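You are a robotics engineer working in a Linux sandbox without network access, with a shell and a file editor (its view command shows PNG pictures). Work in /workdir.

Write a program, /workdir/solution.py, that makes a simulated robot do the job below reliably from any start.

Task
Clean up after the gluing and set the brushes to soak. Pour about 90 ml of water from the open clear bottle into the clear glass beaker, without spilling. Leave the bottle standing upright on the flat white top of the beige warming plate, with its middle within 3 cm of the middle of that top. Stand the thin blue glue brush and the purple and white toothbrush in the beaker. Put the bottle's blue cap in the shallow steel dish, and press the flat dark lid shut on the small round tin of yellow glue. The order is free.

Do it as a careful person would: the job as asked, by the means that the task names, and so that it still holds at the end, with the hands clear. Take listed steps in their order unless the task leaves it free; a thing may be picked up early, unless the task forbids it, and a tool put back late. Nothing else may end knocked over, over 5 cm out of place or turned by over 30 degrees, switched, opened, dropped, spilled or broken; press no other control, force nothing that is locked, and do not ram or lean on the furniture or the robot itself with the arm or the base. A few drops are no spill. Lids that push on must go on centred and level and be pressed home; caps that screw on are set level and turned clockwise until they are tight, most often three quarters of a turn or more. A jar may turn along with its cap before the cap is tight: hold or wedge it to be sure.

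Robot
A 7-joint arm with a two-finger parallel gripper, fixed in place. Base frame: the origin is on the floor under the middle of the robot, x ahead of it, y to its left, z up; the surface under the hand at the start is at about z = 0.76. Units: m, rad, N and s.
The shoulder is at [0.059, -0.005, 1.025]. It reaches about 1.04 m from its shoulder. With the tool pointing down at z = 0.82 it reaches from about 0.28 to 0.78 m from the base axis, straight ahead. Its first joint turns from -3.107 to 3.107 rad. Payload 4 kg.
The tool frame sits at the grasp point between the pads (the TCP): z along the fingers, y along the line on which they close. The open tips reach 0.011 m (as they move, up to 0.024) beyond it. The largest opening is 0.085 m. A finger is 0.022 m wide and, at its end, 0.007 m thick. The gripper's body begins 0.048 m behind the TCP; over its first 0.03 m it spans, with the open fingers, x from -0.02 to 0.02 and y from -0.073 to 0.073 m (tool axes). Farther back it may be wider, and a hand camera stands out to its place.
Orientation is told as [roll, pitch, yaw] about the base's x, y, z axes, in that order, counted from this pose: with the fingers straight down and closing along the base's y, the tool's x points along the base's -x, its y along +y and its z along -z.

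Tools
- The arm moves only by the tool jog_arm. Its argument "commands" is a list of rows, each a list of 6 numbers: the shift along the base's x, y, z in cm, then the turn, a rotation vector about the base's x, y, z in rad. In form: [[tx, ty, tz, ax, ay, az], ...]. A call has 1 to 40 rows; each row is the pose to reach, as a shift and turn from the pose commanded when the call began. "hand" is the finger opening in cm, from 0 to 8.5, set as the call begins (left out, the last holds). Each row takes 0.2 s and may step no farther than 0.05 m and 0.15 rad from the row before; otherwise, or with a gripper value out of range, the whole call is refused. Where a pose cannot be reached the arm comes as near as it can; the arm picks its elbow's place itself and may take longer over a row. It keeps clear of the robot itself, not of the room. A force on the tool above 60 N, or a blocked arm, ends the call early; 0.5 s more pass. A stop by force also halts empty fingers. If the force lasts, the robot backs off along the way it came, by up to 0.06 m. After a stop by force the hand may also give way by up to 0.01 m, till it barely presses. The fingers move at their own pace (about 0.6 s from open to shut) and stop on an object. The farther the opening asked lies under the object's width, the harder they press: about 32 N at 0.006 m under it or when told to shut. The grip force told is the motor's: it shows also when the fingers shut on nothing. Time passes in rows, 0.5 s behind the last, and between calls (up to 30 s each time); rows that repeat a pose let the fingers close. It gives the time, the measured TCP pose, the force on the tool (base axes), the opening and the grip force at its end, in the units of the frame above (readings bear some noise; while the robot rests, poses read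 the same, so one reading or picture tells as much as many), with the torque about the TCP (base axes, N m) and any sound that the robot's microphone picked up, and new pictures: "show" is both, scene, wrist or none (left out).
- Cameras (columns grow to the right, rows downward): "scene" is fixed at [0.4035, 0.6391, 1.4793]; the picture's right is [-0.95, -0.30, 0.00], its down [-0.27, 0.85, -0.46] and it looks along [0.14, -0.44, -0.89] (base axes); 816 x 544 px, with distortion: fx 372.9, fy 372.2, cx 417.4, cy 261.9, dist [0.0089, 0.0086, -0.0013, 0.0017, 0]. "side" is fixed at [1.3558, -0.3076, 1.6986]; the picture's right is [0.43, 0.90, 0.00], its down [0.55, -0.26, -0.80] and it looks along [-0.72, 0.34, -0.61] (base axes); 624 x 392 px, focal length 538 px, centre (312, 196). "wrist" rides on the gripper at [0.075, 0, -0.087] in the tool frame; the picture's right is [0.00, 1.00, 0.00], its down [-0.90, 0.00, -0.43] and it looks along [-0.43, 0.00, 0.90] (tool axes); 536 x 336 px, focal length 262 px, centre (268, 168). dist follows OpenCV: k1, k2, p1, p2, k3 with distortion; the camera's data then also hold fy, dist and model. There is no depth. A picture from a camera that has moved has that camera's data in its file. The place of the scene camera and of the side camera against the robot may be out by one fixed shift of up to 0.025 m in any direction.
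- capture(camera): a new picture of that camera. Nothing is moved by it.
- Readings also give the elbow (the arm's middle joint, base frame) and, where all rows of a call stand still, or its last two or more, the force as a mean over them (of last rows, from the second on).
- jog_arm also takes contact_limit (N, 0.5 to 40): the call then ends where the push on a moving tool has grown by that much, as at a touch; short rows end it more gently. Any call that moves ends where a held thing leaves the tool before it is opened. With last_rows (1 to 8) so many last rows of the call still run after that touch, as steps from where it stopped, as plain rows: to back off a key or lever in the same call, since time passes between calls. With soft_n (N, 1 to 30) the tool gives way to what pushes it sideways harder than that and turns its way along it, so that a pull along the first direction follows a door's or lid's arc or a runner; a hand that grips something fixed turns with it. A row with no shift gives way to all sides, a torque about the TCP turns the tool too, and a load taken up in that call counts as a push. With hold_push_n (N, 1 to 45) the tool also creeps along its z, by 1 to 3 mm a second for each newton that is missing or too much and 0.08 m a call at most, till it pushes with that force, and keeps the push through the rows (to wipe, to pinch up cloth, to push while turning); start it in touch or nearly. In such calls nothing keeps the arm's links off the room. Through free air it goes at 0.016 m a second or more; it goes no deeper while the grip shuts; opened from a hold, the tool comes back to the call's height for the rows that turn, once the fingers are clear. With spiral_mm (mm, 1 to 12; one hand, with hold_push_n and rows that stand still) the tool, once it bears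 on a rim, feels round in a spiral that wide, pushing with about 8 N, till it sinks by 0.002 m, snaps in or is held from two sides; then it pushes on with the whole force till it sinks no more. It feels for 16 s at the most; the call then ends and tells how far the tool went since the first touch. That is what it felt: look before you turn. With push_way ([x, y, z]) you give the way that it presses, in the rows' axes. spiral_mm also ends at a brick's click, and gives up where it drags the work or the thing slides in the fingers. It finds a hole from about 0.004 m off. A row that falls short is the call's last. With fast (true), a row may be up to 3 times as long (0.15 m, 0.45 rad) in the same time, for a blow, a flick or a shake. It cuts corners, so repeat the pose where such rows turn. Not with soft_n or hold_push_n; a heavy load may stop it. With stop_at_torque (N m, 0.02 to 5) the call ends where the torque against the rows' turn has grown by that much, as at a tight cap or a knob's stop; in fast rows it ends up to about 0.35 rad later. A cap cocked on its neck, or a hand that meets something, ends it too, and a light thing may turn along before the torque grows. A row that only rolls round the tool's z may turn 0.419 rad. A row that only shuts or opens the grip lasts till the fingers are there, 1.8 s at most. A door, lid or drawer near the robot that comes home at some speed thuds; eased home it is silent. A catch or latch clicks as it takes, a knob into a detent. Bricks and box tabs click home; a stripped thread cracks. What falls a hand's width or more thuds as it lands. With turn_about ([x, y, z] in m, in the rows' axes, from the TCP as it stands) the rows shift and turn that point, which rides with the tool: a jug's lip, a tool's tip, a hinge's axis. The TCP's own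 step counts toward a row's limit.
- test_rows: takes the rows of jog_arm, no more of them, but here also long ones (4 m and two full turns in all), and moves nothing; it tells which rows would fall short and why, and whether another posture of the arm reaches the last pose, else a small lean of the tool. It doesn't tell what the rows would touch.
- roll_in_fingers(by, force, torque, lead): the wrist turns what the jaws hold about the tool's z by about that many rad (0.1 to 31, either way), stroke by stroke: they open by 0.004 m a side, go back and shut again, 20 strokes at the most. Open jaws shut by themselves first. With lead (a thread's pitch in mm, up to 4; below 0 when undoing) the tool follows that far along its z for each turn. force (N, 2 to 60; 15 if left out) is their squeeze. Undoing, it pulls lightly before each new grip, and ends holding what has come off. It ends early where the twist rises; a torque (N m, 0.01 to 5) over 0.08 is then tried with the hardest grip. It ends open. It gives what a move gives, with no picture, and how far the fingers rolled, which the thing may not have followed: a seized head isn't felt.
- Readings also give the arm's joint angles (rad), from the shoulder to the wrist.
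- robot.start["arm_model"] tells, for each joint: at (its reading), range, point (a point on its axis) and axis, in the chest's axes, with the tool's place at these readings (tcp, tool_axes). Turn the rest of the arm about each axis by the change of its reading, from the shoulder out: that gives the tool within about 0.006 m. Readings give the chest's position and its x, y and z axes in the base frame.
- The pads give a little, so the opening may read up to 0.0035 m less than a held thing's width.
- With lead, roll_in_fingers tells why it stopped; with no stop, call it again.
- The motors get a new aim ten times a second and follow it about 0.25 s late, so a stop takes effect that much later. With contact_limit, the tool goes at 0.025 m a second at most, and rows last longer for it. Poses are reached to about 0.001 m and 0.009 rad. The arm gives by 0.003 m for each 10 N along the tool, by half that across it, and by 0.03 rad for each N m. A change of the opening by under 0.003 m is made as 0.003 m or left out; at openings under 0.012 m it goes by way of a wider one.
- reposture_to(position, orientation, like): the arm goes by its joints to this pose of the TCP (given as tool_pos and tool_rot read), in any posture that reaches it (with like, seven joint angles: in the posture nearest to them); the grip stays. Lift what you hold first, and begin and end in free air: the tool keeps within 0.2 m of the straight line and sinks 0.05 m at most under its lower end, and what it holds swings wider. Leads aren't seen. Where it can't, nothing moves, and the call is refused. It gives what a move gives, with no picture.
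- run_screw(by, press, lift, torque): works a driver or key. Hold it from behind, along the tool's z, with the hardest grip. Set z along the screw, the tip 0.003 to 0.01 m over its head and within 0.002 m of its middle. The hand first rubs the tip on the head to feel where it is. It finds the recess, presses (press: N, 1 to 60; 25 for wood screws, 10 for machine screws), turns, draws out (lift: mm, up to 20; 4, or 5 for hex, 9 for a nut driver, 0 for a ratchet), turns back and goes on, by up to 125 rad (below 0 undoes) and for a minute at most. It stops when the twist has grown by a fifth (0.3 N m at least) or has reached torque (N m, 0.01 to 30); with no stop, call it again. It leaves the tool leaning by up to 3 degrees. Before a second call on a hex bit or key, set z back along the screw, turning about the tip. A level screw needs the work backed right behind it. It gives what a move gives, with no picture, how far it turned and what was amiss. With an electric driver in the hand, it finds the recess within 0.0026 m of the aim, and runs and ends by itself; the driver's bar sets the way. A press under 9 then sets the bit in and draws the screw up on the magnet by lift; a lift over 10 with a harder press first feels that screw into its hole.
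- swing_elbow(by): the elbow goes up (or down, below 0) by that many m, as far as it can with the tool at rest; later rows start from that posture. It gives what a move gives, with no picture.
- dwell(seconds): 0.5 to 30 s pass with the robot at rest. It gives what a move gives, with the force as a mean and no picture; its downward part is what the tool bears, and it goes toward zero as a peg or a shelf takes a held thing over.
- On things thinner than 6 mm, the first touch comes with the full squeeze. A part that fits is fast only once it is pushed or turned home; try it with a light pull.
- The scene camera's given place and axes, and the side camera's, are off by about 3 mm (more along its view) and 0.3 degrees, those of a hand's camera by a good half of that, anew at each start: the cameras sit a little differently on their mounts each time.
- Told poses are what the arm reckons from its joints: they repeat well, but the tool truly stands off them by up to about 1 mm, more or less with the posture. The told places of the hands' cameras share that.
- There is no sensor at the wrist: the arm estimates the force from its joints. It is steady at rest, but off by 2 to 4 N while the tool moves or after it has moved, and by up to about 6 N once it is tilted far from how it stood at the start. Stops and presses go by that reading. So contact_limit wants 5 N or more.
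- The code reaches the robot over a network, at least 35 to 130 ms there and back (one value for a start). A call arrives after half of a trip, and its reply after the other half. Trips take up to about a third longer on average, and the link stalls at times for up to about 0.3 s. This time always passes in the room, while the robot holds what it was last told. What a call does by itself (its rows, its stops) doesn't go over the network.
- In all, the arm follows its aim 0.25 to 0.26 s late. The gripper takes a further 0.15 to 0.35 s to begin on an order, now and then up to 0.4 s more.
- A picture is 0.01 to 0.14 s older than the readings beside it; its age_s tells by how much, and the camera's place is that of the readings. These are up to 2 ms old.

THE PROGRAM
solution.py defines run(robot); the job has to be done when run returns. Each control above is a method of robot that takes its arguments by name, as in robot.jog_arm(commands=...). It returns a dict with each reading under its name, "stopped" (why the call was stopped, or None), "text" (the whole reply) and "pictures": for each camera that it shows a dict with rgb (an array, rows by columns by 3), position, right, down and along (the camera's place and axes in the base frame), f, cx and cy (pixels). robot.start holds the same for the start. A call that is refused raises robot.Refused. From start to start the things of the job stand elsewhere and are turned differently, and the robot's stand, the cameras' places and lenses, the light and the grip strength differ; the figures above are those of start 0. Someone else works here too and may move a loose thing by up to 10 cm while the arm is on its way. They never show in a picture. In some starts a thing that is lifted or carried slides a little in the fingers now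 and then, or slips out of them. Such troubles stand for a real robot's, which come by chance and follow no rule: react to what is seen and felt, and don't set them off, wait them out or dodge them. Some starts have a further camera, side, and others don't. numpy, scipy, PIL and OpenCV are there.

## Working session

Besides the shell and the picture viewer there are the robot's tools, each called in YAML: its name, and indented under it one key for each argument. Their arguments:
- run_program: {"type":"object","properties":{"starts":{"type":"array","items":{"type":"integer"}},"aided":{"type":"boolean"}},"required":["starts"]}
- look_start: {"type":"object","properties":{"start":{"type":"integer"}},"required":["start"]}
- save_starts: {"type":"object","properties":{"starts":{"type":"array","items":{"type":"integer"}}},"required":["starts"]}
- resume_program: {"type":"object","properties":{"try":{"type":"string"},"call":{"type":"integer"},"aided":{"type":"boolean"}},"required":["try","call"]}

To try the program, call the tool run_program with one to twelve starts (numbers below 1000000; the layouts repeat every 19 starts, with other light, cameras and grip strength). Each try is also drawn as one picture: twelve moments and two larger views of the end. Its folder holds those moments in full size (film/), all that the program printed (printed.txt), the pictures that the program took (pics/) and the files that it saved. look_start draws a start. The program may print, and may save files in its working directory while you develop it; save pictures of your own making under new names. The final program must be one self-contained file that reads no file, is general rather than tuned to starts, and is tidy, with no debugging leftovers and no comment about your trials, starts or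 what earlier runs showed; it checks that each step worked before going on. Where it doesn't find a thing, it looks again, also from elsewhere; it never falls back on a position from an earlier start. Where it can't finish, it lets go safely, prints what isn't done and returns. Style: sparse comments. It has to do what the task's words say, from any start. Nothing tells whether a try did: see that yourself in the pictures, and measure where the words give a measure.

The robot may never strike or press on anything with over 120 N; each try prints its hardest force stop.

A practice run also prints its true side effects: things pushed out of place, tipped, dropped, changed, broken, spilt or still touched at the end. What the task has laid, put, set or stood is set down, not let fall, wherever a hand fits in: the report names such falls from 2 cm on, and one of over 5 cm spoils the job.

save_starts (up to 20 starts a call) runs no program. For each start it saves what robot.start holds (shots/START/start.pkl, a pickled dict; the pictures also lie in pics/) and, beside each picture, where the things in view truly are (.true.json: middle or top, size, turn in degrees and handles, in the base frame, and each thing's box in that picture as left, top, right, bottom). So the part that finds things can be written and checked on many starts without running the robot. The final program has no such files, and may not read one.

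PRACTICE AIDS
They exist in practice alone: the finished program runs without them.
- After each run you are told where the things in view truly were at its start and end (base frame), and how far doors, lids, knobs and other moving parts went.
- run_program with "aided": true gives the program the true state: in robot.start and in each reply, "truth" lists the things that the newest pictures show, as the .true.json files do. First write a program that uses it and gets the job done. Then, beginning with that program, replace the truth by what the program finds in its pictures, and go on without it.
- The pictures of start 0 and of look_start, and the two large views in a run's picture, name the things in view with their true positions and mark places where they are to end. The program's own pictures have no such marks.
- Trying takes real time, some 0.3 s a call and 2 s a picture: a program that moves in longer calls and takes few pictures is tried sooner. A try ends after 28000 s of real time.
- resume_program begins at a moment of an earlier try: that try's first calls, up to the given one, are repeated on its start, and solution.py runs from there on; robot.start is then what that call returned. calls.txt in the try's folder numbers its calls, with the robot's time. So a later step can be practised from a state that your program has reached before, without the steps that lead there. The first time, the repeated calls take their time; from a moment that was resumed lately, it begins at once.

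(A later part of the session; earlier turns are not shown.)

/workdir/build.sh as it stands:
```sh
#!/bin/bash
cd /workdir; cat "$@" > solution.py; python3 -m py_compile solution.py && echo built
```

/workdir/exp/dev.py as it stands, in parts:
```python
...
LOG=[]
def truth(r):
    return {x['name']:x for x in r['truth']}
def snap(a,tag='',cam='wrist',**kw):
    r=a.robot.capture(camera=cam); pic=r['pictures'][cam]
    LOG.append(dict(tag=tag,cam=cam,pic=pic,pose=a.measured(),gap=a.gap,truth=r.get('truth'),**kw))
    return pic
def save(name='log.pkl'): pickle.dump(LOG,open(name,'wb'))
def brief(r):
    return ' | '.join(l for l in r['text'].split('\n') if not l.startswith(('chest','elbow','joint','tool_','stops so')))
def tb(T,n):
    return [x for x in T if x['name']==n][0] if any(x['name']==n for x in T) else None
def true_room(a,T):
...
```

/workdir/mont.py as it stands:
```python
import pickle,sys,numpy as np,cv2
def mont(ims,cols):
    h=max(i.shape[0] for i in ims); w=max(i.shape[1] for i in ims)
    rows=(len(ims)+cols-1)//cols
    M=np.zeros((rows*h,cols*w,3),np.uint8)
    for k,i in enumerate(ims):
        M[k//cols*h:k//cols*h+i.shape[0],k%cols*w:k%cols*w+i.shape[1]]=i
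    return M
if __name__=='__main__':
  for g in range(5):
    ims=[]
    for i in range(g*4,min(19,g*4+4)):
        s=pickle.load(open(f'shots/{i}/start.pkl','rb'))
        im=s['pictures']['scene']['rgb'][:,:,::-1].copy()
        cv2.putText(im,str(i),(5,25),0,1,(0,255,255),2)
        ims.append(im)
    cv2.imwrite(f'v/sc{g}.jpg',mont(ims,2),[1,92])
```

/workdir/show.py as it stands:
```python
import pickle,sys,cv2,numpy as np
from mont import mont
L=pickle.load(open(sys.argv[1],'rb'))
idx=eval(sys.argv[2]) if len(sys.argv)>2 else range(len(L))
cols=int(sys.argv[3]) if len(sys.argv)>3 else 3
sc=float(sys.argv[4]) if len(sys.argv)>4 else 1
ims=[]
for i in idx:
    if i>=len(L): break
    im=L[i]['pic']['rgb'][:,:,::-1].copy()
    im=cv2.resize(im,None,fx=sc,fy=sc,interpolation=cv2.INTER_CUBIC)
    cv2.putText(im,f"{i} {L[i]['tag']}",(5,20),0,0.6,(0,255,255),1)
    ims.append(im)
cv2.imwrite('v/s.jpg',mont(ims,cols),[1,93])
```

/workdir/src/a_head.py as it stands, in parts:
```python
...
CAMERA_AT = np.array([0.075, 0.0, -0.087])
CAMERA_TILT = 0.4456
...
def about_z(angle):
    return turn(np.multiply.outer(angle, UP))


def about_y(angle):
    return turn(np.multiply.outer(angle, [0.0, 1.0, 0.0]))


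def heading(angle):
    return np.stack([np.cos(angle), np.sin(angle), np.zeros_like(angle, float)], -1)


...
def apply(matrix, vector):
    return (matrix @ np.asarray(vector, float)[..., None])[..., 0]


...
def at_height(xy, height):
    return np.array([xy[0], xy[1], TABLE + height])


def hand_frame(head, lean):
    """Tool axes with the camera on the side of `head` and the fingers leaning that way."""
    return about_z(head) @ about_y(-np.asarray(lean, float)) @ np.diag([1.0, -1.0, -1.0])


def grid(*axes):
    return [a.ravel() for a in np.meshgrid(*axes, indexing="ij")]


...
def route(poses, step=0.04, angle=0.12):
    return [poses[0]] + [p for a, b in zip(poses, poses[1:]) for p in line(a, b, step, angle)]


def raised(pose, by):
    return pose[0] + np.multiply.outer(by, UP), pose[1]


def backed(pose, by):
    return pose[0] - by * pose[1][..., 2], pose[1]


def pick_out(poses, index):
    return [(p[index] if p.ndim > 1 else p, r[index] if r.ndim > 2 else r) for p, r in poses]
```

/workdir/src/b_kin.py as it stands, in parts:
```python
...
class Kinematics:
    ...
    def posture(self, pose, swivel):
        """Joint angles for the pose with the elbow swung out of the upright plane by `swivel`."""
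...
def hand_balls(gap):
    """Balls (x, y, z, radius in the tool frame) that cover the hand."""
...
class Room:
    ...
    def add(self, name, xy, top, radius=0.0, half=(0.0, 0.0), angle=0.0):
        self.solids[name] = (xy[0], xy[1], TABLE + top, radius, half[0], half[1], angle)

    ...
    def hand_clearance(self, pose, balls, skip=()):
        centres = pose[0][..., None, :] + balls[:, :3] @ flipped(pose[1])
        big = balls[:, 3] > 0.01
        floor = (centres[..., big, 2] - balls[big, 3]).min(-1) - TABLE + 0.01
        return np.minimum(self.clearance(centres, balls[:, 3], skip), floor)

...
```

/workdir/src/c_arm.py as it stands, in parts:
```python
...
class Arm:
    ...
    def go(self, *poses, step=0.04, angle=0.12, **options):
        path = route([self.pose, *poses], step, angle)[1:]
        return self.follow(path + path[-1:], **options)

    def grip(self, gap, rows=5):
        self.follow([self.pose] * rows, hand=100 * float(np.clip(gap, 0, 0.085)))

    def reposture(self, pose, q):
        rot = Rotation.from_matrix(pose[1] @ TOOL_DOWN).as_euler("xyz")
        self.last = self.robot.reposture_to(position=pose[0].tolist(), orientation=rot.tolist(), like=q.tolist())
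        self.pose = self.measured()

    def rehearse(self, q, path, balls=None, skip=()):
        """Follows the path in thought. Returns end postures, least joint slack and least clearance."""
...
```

```bash
cd /workdir
cat > exp/e3.py <<'E'
def run(robot):
    a=Arm(robot); T=truth(robot.start); true_room(a,T)
    b=np.array(T['rinse bottle']['centre']); k=np.array(T['lab beaker']['centre']); P=np.array(a.room.solids['plate'][:3])
    H,LEAN=0.068,0.96
    head,pour,sw=grid(np.arange(0,6.28,0.26),np.arange(-1.5,1.6,0.3),np.array([-.6,-.3,0,.3,.6])); pour=head+pour
    g=(np.broadcast_to(at_height(b,H),(len(head),3)),hand_frame(head,LEAN))
    def tilted(t,pour=pour):
        R=about_z(pour)@about_y(t)
        lip=at_height(k,0.095+np.interp(np.degrees(t),[0,35,50,65,75,85],[0.17,0.145,0.08,0.035,0.022,0.018]))-0.01*heading(pour)
        return lip+apply(R,[-0.02,0,H-0.136]),R@hand_frame(0.,LEAN)
    top=raised(backed(g,0.05),0.2)
    q0=a.kin.posture(top,sw); hb=hand_balls(0.085)
    q,s1,c1=a.rehearse(q0,route([top,backed(g,0.05),g,raised(g,0.19)]),hb,('bottle',))
    q,s2,c2=a.rehearse(q,route([raised(g,0.19)]+[tilted(t) for t in np.arange(0,1.85,0.15)]),hb,('bottle',))
    score=np.minimum(np.minimum(s1,s2),0.4)+10*np.minimum(np.minimum(c1,c2),0.03)-0.05*abs(sw)-0.05*abs(pour-head)
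    i=np.argmax(score); print(head[i],pour[i],sw[i],s1[i],s2[i],c1[i],c2[i],(np.minimum(s1,s2)>0.1).sum())
    top,g=pick_out([top,g],i)
    def sn(tag,cam='wrist'):
        snap(a,tag,cam); t=tb(LOG[-1]['truth'],'rinse bottle'); print(tag,a.gap,t and (t['centre'],t['tilt']))
    a.reposture(top,q0[i]); a.go(top,backed(g,0.05)); sn('pre')
    a.go(g,step=0.015)
    a.grip(0.0,6); sn('grip')
    a.go(raised(g,0.19),step=0.02); sn('lift')
    a.go(tilted(0.,pour[i]),step=0.025,angle=0.08); sn('over')
    a.go(*[tilted(t,pour[i]) for t in np.arange(0.05,1.11,0.05)]); sn('63')
    for d in range(68,96,2):
        a.go(tilted(np.radians(d),pour[i])); 
        rs=[robot.dwell(seconds=0.5) for n in range(4)]
        print(d,[r['mean force'][2] for r in rs],set(k_ for r in rs+[a.last] for k_ in r)-set(robot.start),[brief(r) for r in rs+[a.last] if 'sound' in r['text']][:1])
        sn(str(d))
    a.go(*[tilted(t,pour[i]) for t in np.arange(1.6,-0.01,-0.1)]); sn('back')
    u=heading(pour[i])
    a.go((a.pose[0]-0.1*u,a.pose[1])); a.go(raised(a.pose,-0.08)); sn('level')
    a.go(raised(a.pose,0.1))
    pl=(P+[0,0,H],g[1]); a.go(raised(pl,0.06)); a.go(raised(pl,0.01)); print(a.go(raised(pl,-0.01),step=0.005,contact_limit=6),brief(a.last),a.pose[0]); sn('set')
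    a.grip(0.085); a.go(backed(a.pose,0.06)); sn('left'); a.go(raised(a.pose,0.12))
    for hd,dep,dist in [(0.8,1.57,0.2),(0.8,1.1,0.2),(2.2,0.9,0.2),(2.2,0.65,0.2)]:
        R=hand_frame(hd,np.pi/2-dep+CAMERA_TILT) if dep>1 else hand_frame(hd,np.pi/2-dep+CAMERA_TILT)
        al=R@np.array([-0.431,0,0.9024]); pose=(at_height(k,0.04)-al*dist-R@CAMERA_AT,R)
        print('clear',a.room.hand_clearance(pose,hb))
        if a.room.hand_clearance(pose,hb)<0.012: continue
        sws=np.array([-.6,-.3,0,.3,.6]); up=(pose[0]*[1,1,0]+[0,0,1.08],R); q=a.kin.posture(up,sws); _,s,c=a.rehearse(q,route([up,pose]),hb); j=np.argmax(np.minimum(s,10*c))
        if s[j]<0.05 or c[j]<0.01: continue
        a.reposture(up,q[j]); a.go(up,pose); sn('beaker'); a.go(up)
    save()
E
./build.sh src/a_head.py src/b_kin.py src/c_arm.py exp/dev.py exp/e3.py
```

```text
built
```

run_program:
  starts: [0]
  aided: true

```text
start 0: the program ran to its end; ended at 119 s after 110 calls; force stops 0; side effects: none; picture: runs/005_start0/film.png
truly, at the start (base frame, m): rinse bottle middle [0.366, 0.1, 0.828], turned -100.0 degrees; lab beaker middle [0.312, 0.324, 0.807], turned 52.0 degrees; warming plate top [0.547, -0.03, 0.834], turned -90.0 degrees; glue brush middle [0.318, 0.451, 0.766], turned 47.0 degrees; toothbrush middle [0.334, 0.576, 0.765], turned -9.0 degrees; cap middle [0.48, 0.52, 0.773], turned -90.0 degrees; screw dish middle [0.435, 0.4, 0.774], turned -90.0 degrees; tin of ultraviolet glue middle [0.768, 0.264, 0.77], turned -113.0 degrees; cell charger plug middle [0.268, 0.2, 0.865], turned 90.0 degrees; warming plate plug middle [0.268, 0.0, 0.865], turned 90.0 degrees; cell charger cord middle [0.353, 0.182, 0.775]; cell charger middle [0.547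, 0.17, 0.774], turned 90.0 degrees; cell charger key middle [0.598, 0.203, 0.786], slid to -0.0 (shut 0.0, open 0.002); glue tin lid middle [0.5, 0.29, 0.764], turned -90.0 degrees; tool pot middle [0.605, 0.288, 0.809], turned -90.0 degrees; warming plate key middle [0.614, 0.048, 0.793], slid to -0.0 (shut 0.0, open 0.002)
truly, at the end (base frame, m): rinse bottle middle [0.548, -0.031, 0.902], turned -104.0 degrees; lab beaker middle [0.312, 0.324, 0.807], turned 52.0 degrees; warming plate top [0.547, -0.03, 0.834], turned -90.0 degrees; glue brush middle [0.318, 0.451, 0.766], turned 47.0 degrees; toothbrush middle [0.334, 0.576, 0.765], turned -9.0 degrees; cap middle [0.48, 0.52, 0.773], turned -90.0 degrees; screw dish middle [0.435, 0.4, 0.774], turned -90.0 degrees; tin of ultraviolet glue middle [0.768, 0.264, 0.77], turned -113.0 degrees; warming plate middle [0.547, -0.03, 0.797], turned 90.0 degrees; warming plate dial middle [0.62, -0.008, 0.791], turned to -90.0 degrees (shut -90.0, open 90.0); warming plate key middle [0.614, 0.048, 0.793], slid to -0.0 (shut 0.0, open 0.002); ultraviolet lamp box key middle [0.613, -0.23, 0.779], slid to -0.0 (shut 0.0, open 0.002); ultraviolet box lid middle [0.549, -0.3, 0.821], turned to -0.0 degrees (shut 0.0, open 100.0); warming plate cord middle [0.358, -0.019, 0.774]; ultraviolet lamp box middle [0.547, -0.3, 0.788], turned 90.0 degrees; screen cleaner spray trigger middle [0.85, -0.161, 0.94], turned to -0.0 degrees (shut 0.0, open 20.0)
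truly, parts that move: cell charger key slides from 0 (shut) to 2 (open) mm: -0 at the start, -0 to -0 on the way, -0 at the end; warming plate key slides from 0 (shut) to 2 (open) mm: -0 at the start, -0 to -0 on the way, -0 at the end; warming plate dial turns from -90 (shut) to 90 (open) degrees: -90 at the start, -90 to -90 on the way, -90 at the end; alcohol dish slides from 0 (shut) to 7 (open) mm: -0 at the start, -0 to -0 on the way, -0 at the end; ultraviolet lamp box key slides from 0 (shut) to 2 (open) mm: -0 at the start, -0 to -0 on the way, -0 at the end; ultraviolet box lid turns from 0 (shut) to 100 (open) degrees: -0 at the start, -0 to -0 on the way, -0 at the end; screen cleaner spray trigger turns from 0 (shut) to 20 (open) degrees: -0 at the start, -0 to -0 on the way, -0 at the end
18], 0)
over 0.0684 ([0.334, 0.303, 0.956], 0)
63 0.0684 ([0.37, 0.269, 0.882], 63)
68 [-4.3, -4.3, -4.3, -4.29] {'mean force', "joints allow a turn about the tool's z of"} []
68 0.0684 ([0.371, 0.269, 0.879], 68)
70 [-4.59, -4.59, -4.6, -4.59] {'mean force', "joints allow a turn about the tool's z of"} []
70 0.0684 ([0.371, 0.268, 0.879], 70)
72 [-4.73, -4.74, -4.72, -4.72] {'mean force', "joints allow a turn about the tool's z of"} []
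72 0.0684 ([0.371, 0.268, 0.879], 72)
74 [-4.26, -4.25, -4.28, -4.28] {'mean force', "joints allow a turn about the tool's z of"} []
74 0.0684 ([0.371, 0.269, 0.879], 74)
76 [-4.55, -4.53, -4.5, -4.48] {'mean force', "joints allow a turn about the tool's z of"} []
76 0.0684 ([0.371, 0.268, 0.88], 76)
78 [-4.83, -4.82, -4.83, -4.83] {'mean force', "joints allow a turn about the tool's z of"} []
78 0.0684 ([0.371, 0.268, 0.881], 78)
80 [-4.47, -4.44, -4.43, -4.46] {'mean force', "joints allow a turn about the tool's z of"} []
80 0.0684 ([0.371, 0.268, 0.883], 80)
82 [-4.29, -4.34, -4.34, -4.32] {'mean force', "joints allow a turn about the tool's z of"} []
82 0.0684 ([0.371, 0.269, 0.885], 82)
84 [-4.13, -4.13, -4.13, -4.16] {'mean force', "joints allow a turn about the tool's z of"} []
84 0.0684 ([0.37, 0.269, 0.886], 84)
86 [-3.85, -3.83, -3.81, -3.8] {'mean force', "joints allow a turn about the tool's z of"} []
86 0.0684 ([0.37, 0.269, 0.888], 86)
88 [-4.54, -4.47, -4.43, -4.44] {'mean force', "joints allow a turn about the tool's z of"} []
88 0.0684 ([0.37, 0.269, 0.891], 88)
90 [-4.55, -4.5, -4.46, -4.45] {'mean force', "joints allow a turn about the tool's z of"} []
90 0.0684 ([0.368, 0.27, 0.893], 90)
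92 [-4.37, -4.34, -4.32, -4.28] {'mean force', "joints allow a turn about the tool's z of"} []
92 0.0684 ([0.368, 0.271, 0.896], 92)
94 [-4.27, -4.22, -4.22, -4.23] {'mean force', "joints allow a turn about the tool's z of"} []
94 0.0684 ([0.368, 0.271, 0.898], 94)
back 0.0684 ([0.334, 0.303, 0.957], 0)
level 0.0684 ([0.406, 0.234, 0.876], 0)
False t: 114.1 | force: [1.6, 0.8, -1.2] | wrist_torque: [-0.34, 0.11, 0.26] | finger_gap: 0.0677 | finger_force: 28.6 | stopped in row 4: the force on the tool changed by as much as was asked; the commanded pose now lies on the row's line, as far along as the tool got [ 0.5468 -0.0299  0.9033]
set 0.0677 ([0.548, -0.031, 0.902], 0)
left 0.0851 ([0.548, -0.031, 0.902], 0)
clear -0.0007577740956011617
clear -0.04461786544414466
clear 0.011142868266697838
clear -0.0052773522589834865
```

```bash
cd /workdir; python3 show.py runs/005_start0/log.pkl "[4,7,10,11,12,13,14,15,17,19,20,22]" 3
```

```text
(no output)
```

View /workdir/v/s.jpg

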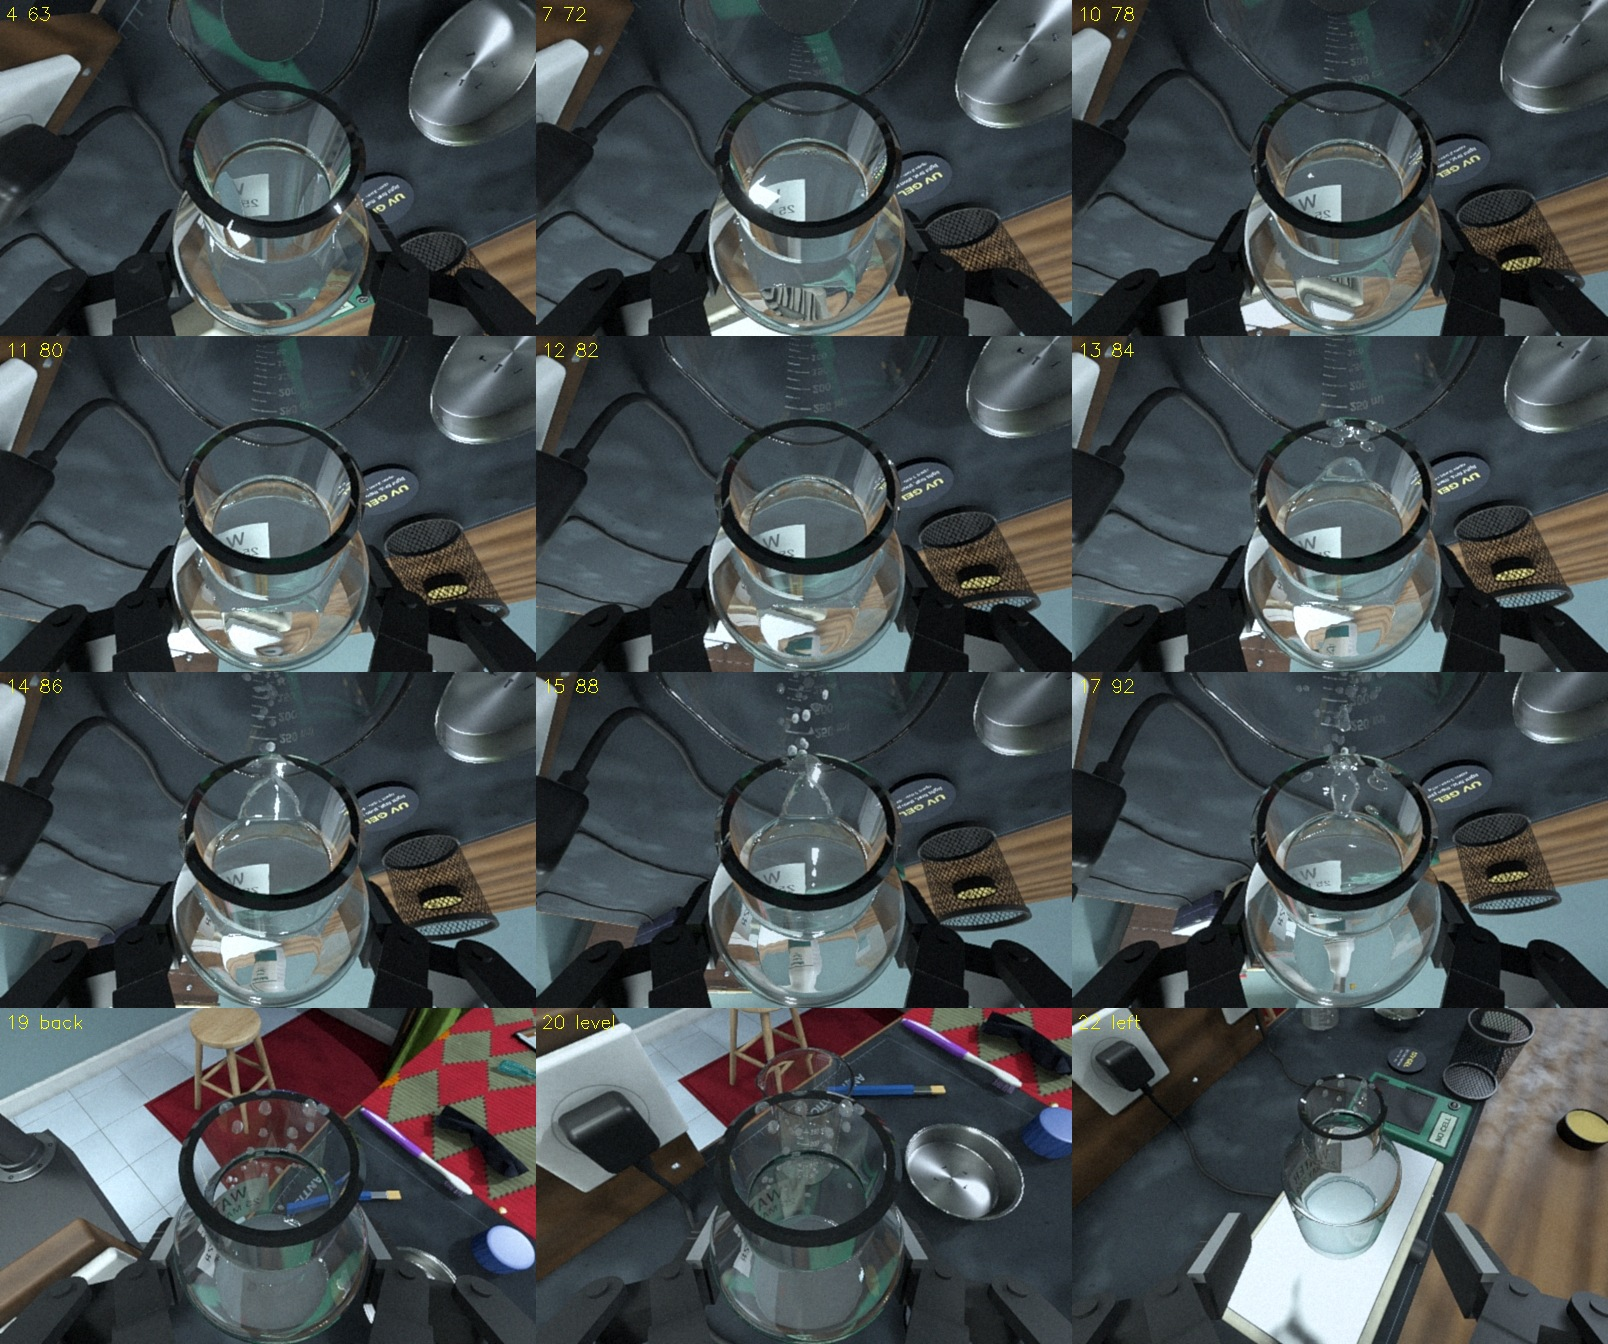

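```bash
cd /workdir; tail -3 runs/005_start0/calls.txt; cat >> exp/dev.py <<'E'
def model_start(robot,n):
    if 'arm_model' not in robot.start: robot.start['arm_model']=MODEL
def look_pose(target,dist,head,dep,under):
    R=hand_frame(head+np.pi,-(np.pi/2-dep-CAMERA_TILT)) if under else hand_frame(head,np.pi/2-dep+CAMERA_TILT)
    al=R@np.array([-0.431,0,0.9024])
    return np.array(target)-al*dist-R@CAMERA_AT,R
def try_look(a,pose,tag,skip=()):
    hb=hand_balls(a.gap)
    sws=np.array([-.9,-.6,-.3,0,.3,.6,.9]); up=(pose[0]*[1,1,0]+[0,0,max(1.08,pose[0][2])],pose[1]); q=a.kin.posture(up,sws)
    _,s,c=a.rehearse(q,route([up,pose]),hb,skip); j=np.argmax(np.minimum(np.minimum(s,10*c),0.2)-0.02*abs(sws))
    if s[j]<0.05 or c[j]<0.012: print('skip',tag,s[j],c[j]); return
    a.reposture(up,q[j]); a.go(up,pose); snap(a,tag); a.go(up)
E
cat > exp/e4.py <<'E'
def run(robot):
    print(robot.start.keys())
    a=Arm(robot); T={'warming plate':{'top':[0.547,-0.03,0.834]},'lab beaker':{'centre':[0.312,0.324,0.807]}}; true_room(a,T)
    k=T['lab beaker']['centre']; a.room.add('bottle',[0.547,-0.03],0.21,0.035)
    t0=time.time()
    for hd,dep,dist,un in [(0.8,1.57,0.24,0),(0.8,1.05,0.27,0),(2.2,0.8,0.3,0),(2.2,1.1,0.2,1),(2.2,0.8,0.2,1),(3.0,0.8,0.2,1),(4.2,0.8,0.2,1),(4.2,0.55,0.2,1),(3,0.55,0.2,1)]:
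        try_look(a,look_pose(at_height(k,0.03),dist,hd,dep,un),f'{hd} {dep}'); print(time.time()-t0,a.last['t'])
    for hd,dep,dist,un in [(0.,1.57,0.28,0),(3.,1.0,0.22,1),(4.5,0.7,0.22,1)]:
        try_look(a,look_pose([0.548,-0.031,0.86],dist,hd,dep,un),f'b {hd} {dep}')
    save()
E
./build.sh src/a_head.py src/b_kin.py src/c_arm.py exp/dev.py exp/e4.py
```

```text
108 117.9 s jog_arm
109 118.1 s capture
110 118.9 s jog_arm
built
```

resume_program:
  try: "005_start0"
  call: 110

```text
start 0: the program ran to its end; ended at 191 s after 36 calls; force stops 0; side effects: none; picture: runs/006_start0/film.png
truly, at the start (base frame, m): rinse bottle middle [0.366, 0.1, 0.828], turned -100.0 degrees; lab beaker middle [0.312, 0.324, 0.807], turned 52.0 degrees; warming plate top [0.547, -0.03, 0.834], turned -90.0 degrees; glue brush middle [0.318, 0.451, 0.766], turned 47.0 degrees; toothbrush middle [0.334, 0.576, 0.765], turned -9.0 degrees; cap middle [0.48, 0.52, 0.773], turned -90.0 degrees; screw dish middle [0.435, 0.4, 0.774], turned -90.0 degrees; tin of ultraviolet glue middle [0.768, 0.264, 0.77], turned -113.0 degrees; cell charger plug middle [0.268, 0.2, 0.865], turned 90.0 degrees; warming plate plug middle [0.268, 0.0, 0.865], turned 90.0 degrees; cell charger cord middle [0.353, 0.182, 0.775]; cell charger middle [0.547, 0.17, 0.774], turned 90.0 degrees; cell charger key middle [0.598, 0.203, 0.786], slid to -0.0 (shut 0.0, open 0.002); glue tin lid middle [0.5, 0.29, 0.764], turned -90.0 degrees; tool pot middle [0.605, 0.288, 0.809], turned -90.0 degrees; warming plate key middle [0.614, 0.048, 0.793], slid to -0.0 (shut 0.0, open 0.002)
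truly, at the end (base frame, m): rinse bottle middle [0.557, 0.017, 0.902], turned -154.0 degrees; lab beaker middle [0.312, 0.324, 0.807], turned 52.0 degrees; warming plate top [0.547, -0.03, 0.834], turned -90.0 degrees; glue brush middle [0.318, 0.451, 0.766], turned 47.0 degrees; toothbrush middle [0.334, 0.576, 0.765], turned -9.0 degrees; cap middle [0.48, 0.52, 0.773], turned -90.0 degrees; screw dish middle [0.435, 0.4, 0.774], turned -90.0 degrees; tin of ultraviolet glue middle [0.768, 0.264, 0.77], turned -113.0 degrees; warming plate middle [0.547, -0.03, 0.797], turned 90.0 degrees; warming plate key middle [0.614, 0.048, 0.793], slid to -0.0 (shut 0.0, open 0.002); warming plate dial middle [0.62, -0.008, 0.791], turned to -90.0 degrees (shut -90.0, open 90.0); cell charger middle [0.547, 0.17, 0.774], turned 90.0 degrees; cell charger key middle [0.598, 0.203, 0.786], slid to -0.0 (shut 0.0, open 0.002); warming plate plug middle [0.268, 0.0, 0.865], turned 90.0 degrees; warming plate cord middle [0.358, -0.019, 0.774]; screen cleaner spray trigger middle [0.85, -0.161, 0.94], turned to -0.0 degrees (shut 0.0, open 20.0)
truly, parts that move: cell charger key slides from 0 (shut) to 2 (open) mm: -0 at the start, -0 to -0 on the way, -0 at the end; warming plate key slides from 0 (shut) to 2 (open) mm: -0 at the start, -0 to -0 on the way, -0 at the end; warming plate dial turns from -90 (shut) to 90 (open) degrees: -90 at the start, -90 to -90 on the way, -90 at the end; alcohol dish slides from 0 (shut) to 7 (open) mm: -0 at the start, -0 to -0 on the way, -0 at the end; ultraviolet lamp box key slides from 0 (shut) to 2 (open) mm: -0 at the start, -0 to -0 on the way, -0 at the end; ultraviolet box lid turns from 0 (shut) to 100 (open) degrees: -0 at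 the start, -0 to -0 on the way, -0 at the end; screen cleaner spray trigger turns from 0 (shut) to 20 (open) degrees: -0 at the start, -0 to -0 on the way, -0 at the end
dict_keys(['stopped', 'text', 't', 'tool_pos', 'tool_rot', 'force', 'wrist_torque', 'finger_gap', 'finger_force', 'joint angles', 'elbow', 'out of reach, approached as far as the arm can', "joints allow a turn about the tool's z of", 'chest position', 'chest axes', 'pictures', 'arm_model'])
10.886695384979248 130.5
skip 0.8 1.05 -1.0 -0.006226797540577405
10.894370317459106 130.5
skip 2.2 0.8 0.1560970851389787 -0.019739956972260442
10.901144027709961 130.5
19.766645908355713 139.8
25.77473473548889 146.0
32.01357173919678 153.0
39.271767377853394 160.8
skip 4.2 0.55 -0.2603035093306221 0.02714639140897724
39.279844999313354 160.8
46.99565410614014 169.4
```

```bash
cd /workdir; ls runs
```

```text
002_start0
003_start0
004_start0
005_start0
006_start0
```

```bash
cd /workdir; cat > zoom.py <<'E'
import pickle,sys,cv2,numpy as np
from mont import mont
L=pickle.load(open(sys.argv[1],'rb')); idx=eval(sys.argv[2]); cols=int(sys.argv[3]); w=int(sys.argv[4]); sc=float(sys.argv[5]); g=float(sys.argv[6]) if len(sys.argv)>6 else 2
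ims=[]
for i in idx:
    im=L[i]['pic']['rgb'][:,:,::-1].astype(float)[max(0,168-w):168+w,268-w:268+w]
    im=np.clip((im-20)*g,0,255).astype(np.uint8)
    im=cv2.resize(im,None,fx=sc,fy=sc,interpolation=cv2.INTER_CUBIC)
    cv2.putText(im,f"{i} {L[i]['tag']}",(5,20),0,0.6,(0,255,255),1); ims.append(im)
cv2.imwrite('v/s.jpg',mont(ims,cols),[1,93])
E
python3 zoom.py runs/006_start0/log.pkl "range(8)" 4 100 2 1.7; tail -5 runs/006_start0/printed.txt
```

```text
32.01357173919678 153.0
39.271767377853394 160.8
skip 4.2 0.55 -0.2603035093306221 0.02714639140897724
39.279844999313354 160.8
46.99565410614014 169.4
```

View /workdir/v/s.jpg

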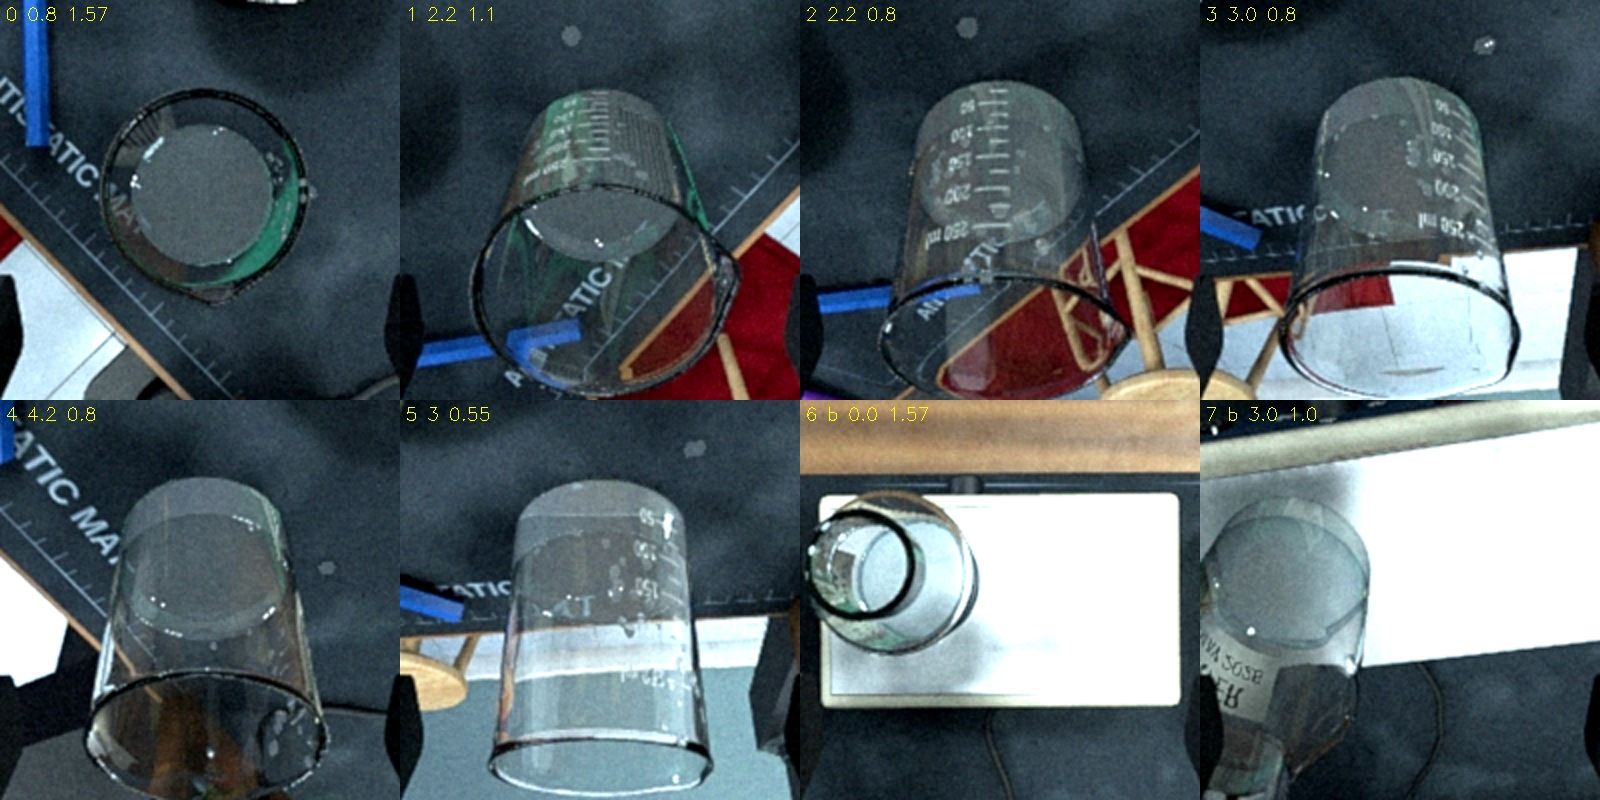

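```bash
cd /workdir
python3 -c "
from mont import *
ims=[]
for i in [1,5,7,9,14,17]:
    s=pickle.load(open(f'shots/{i}/start.pkl','rb'))
    im=s['pictures']['side']['rgb'][:,:,::-1].copy(); print(i,s['pictures']['side']['position'],s['pictures']['scene']['position'])
    cv2.putText(im,str(i),(5,25),0,1,(0,255,255),2)
    ims.append(im)
cv2.imwrite('v/s.jpg',mont(ims,3),[1,90])
"
```

```text
1 [0.3348 1.0415 1.7866] [0.3964 0.6318 1.3247]
5 [-0.1    1.181  1.623] [0.0606 0.491  1.4807]
7 [ 1.1968 -0.2322  1.4828] [ 0.2354 -0.4916  1.3236]
9 [ 1.0316 -0.5476  1.4427] [ 0.2332 -0.4833  1.3284]
14 [1.4141 0.5251 1.6197] [0.0627 0.4847 1.3263]
17 [1.0677 0.2156 1.5911] [ 0.4049 -0.6313  1.4856]
```

View /workdir/v/s.jpg

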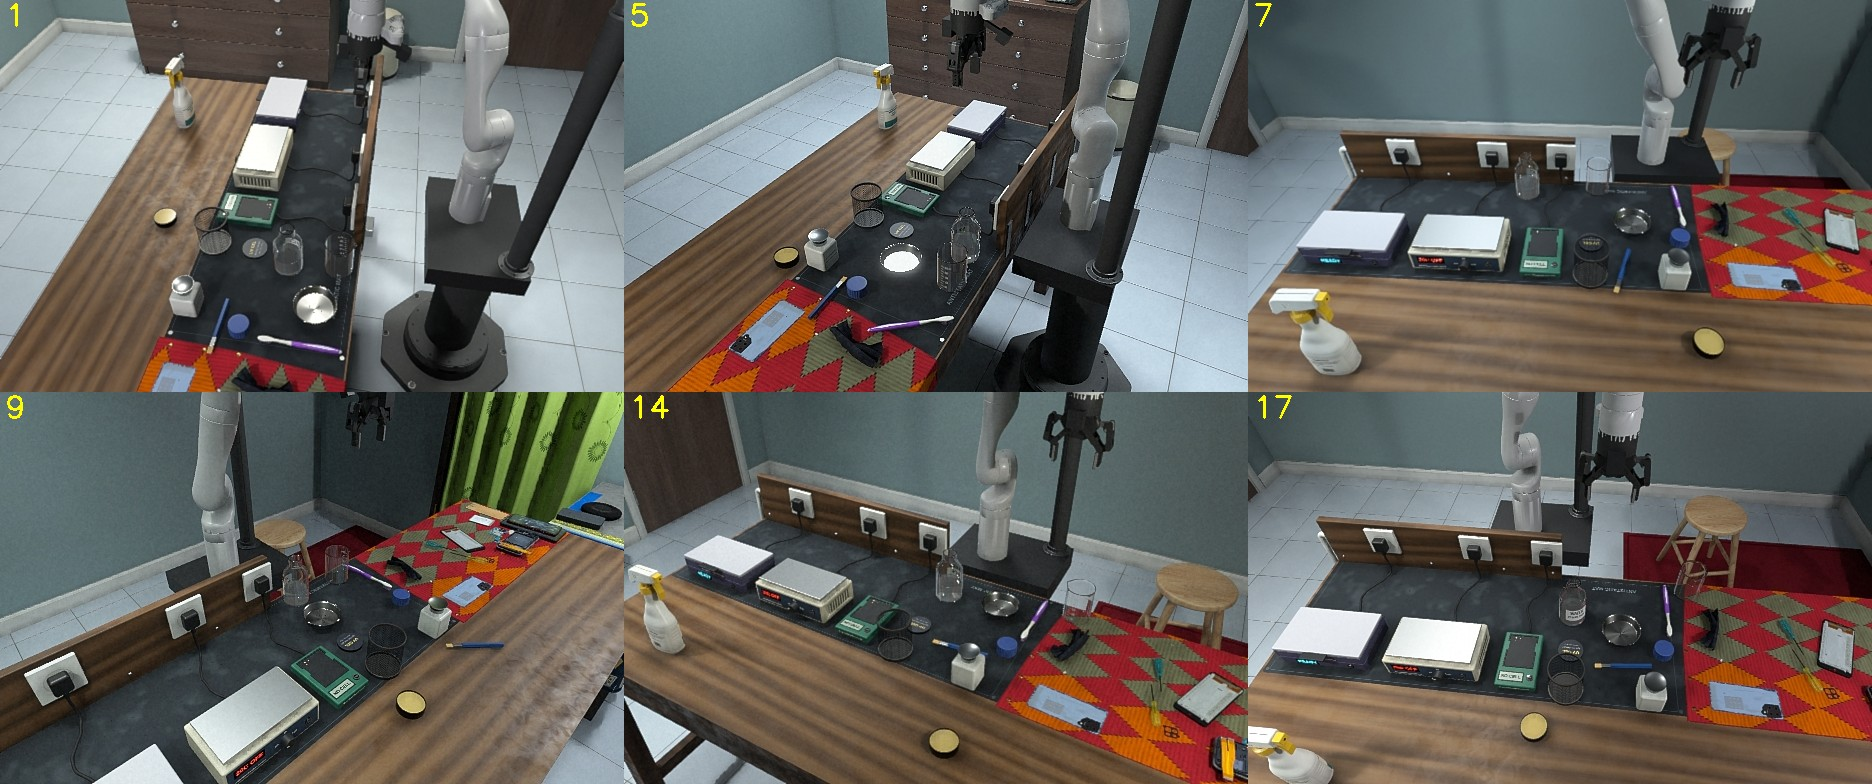

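```bash
cd /workdir; cat > exp/e5.py <<'E'
def run(robot):
    a=Arm(robot); t0=time.time()
    S=[(0.36,z,0.35) for z in (75,54,27,0,-27,-55)]+[(0.62,z,0.4456) for z in (-45,-22)]+[(0.82,-10,0.4456),(0.62,0,0.4456),(0.82,12,0.4456),(0.62,20,0.4456),(0.82,34,0.4456),(0.62,40,0.4456),(0.62,60,0.4456)]
    for n,(r,az,lean) in enumerate(S):
        az=np.radians(az); R=hand_frame(az,lean)
        pose=(r*heading(az)+[0,0,1.19]-R@CAMERA_AT,R)
        if n==0: a.reposture(pose,a.kin.posture(pose,np.array([0.]))[0])
        ok=a.go(pose)
        if not ok: print(n,a.last['text'])
        snap(a,f'{n}')
    print(time.time()-t0,a.last['t'],a.joints)
    save()
E
./build.sh src/a_head.py src/b_kin.py src/c_arm.py exp/dev.py exp/e5.py
```

```text
built
```

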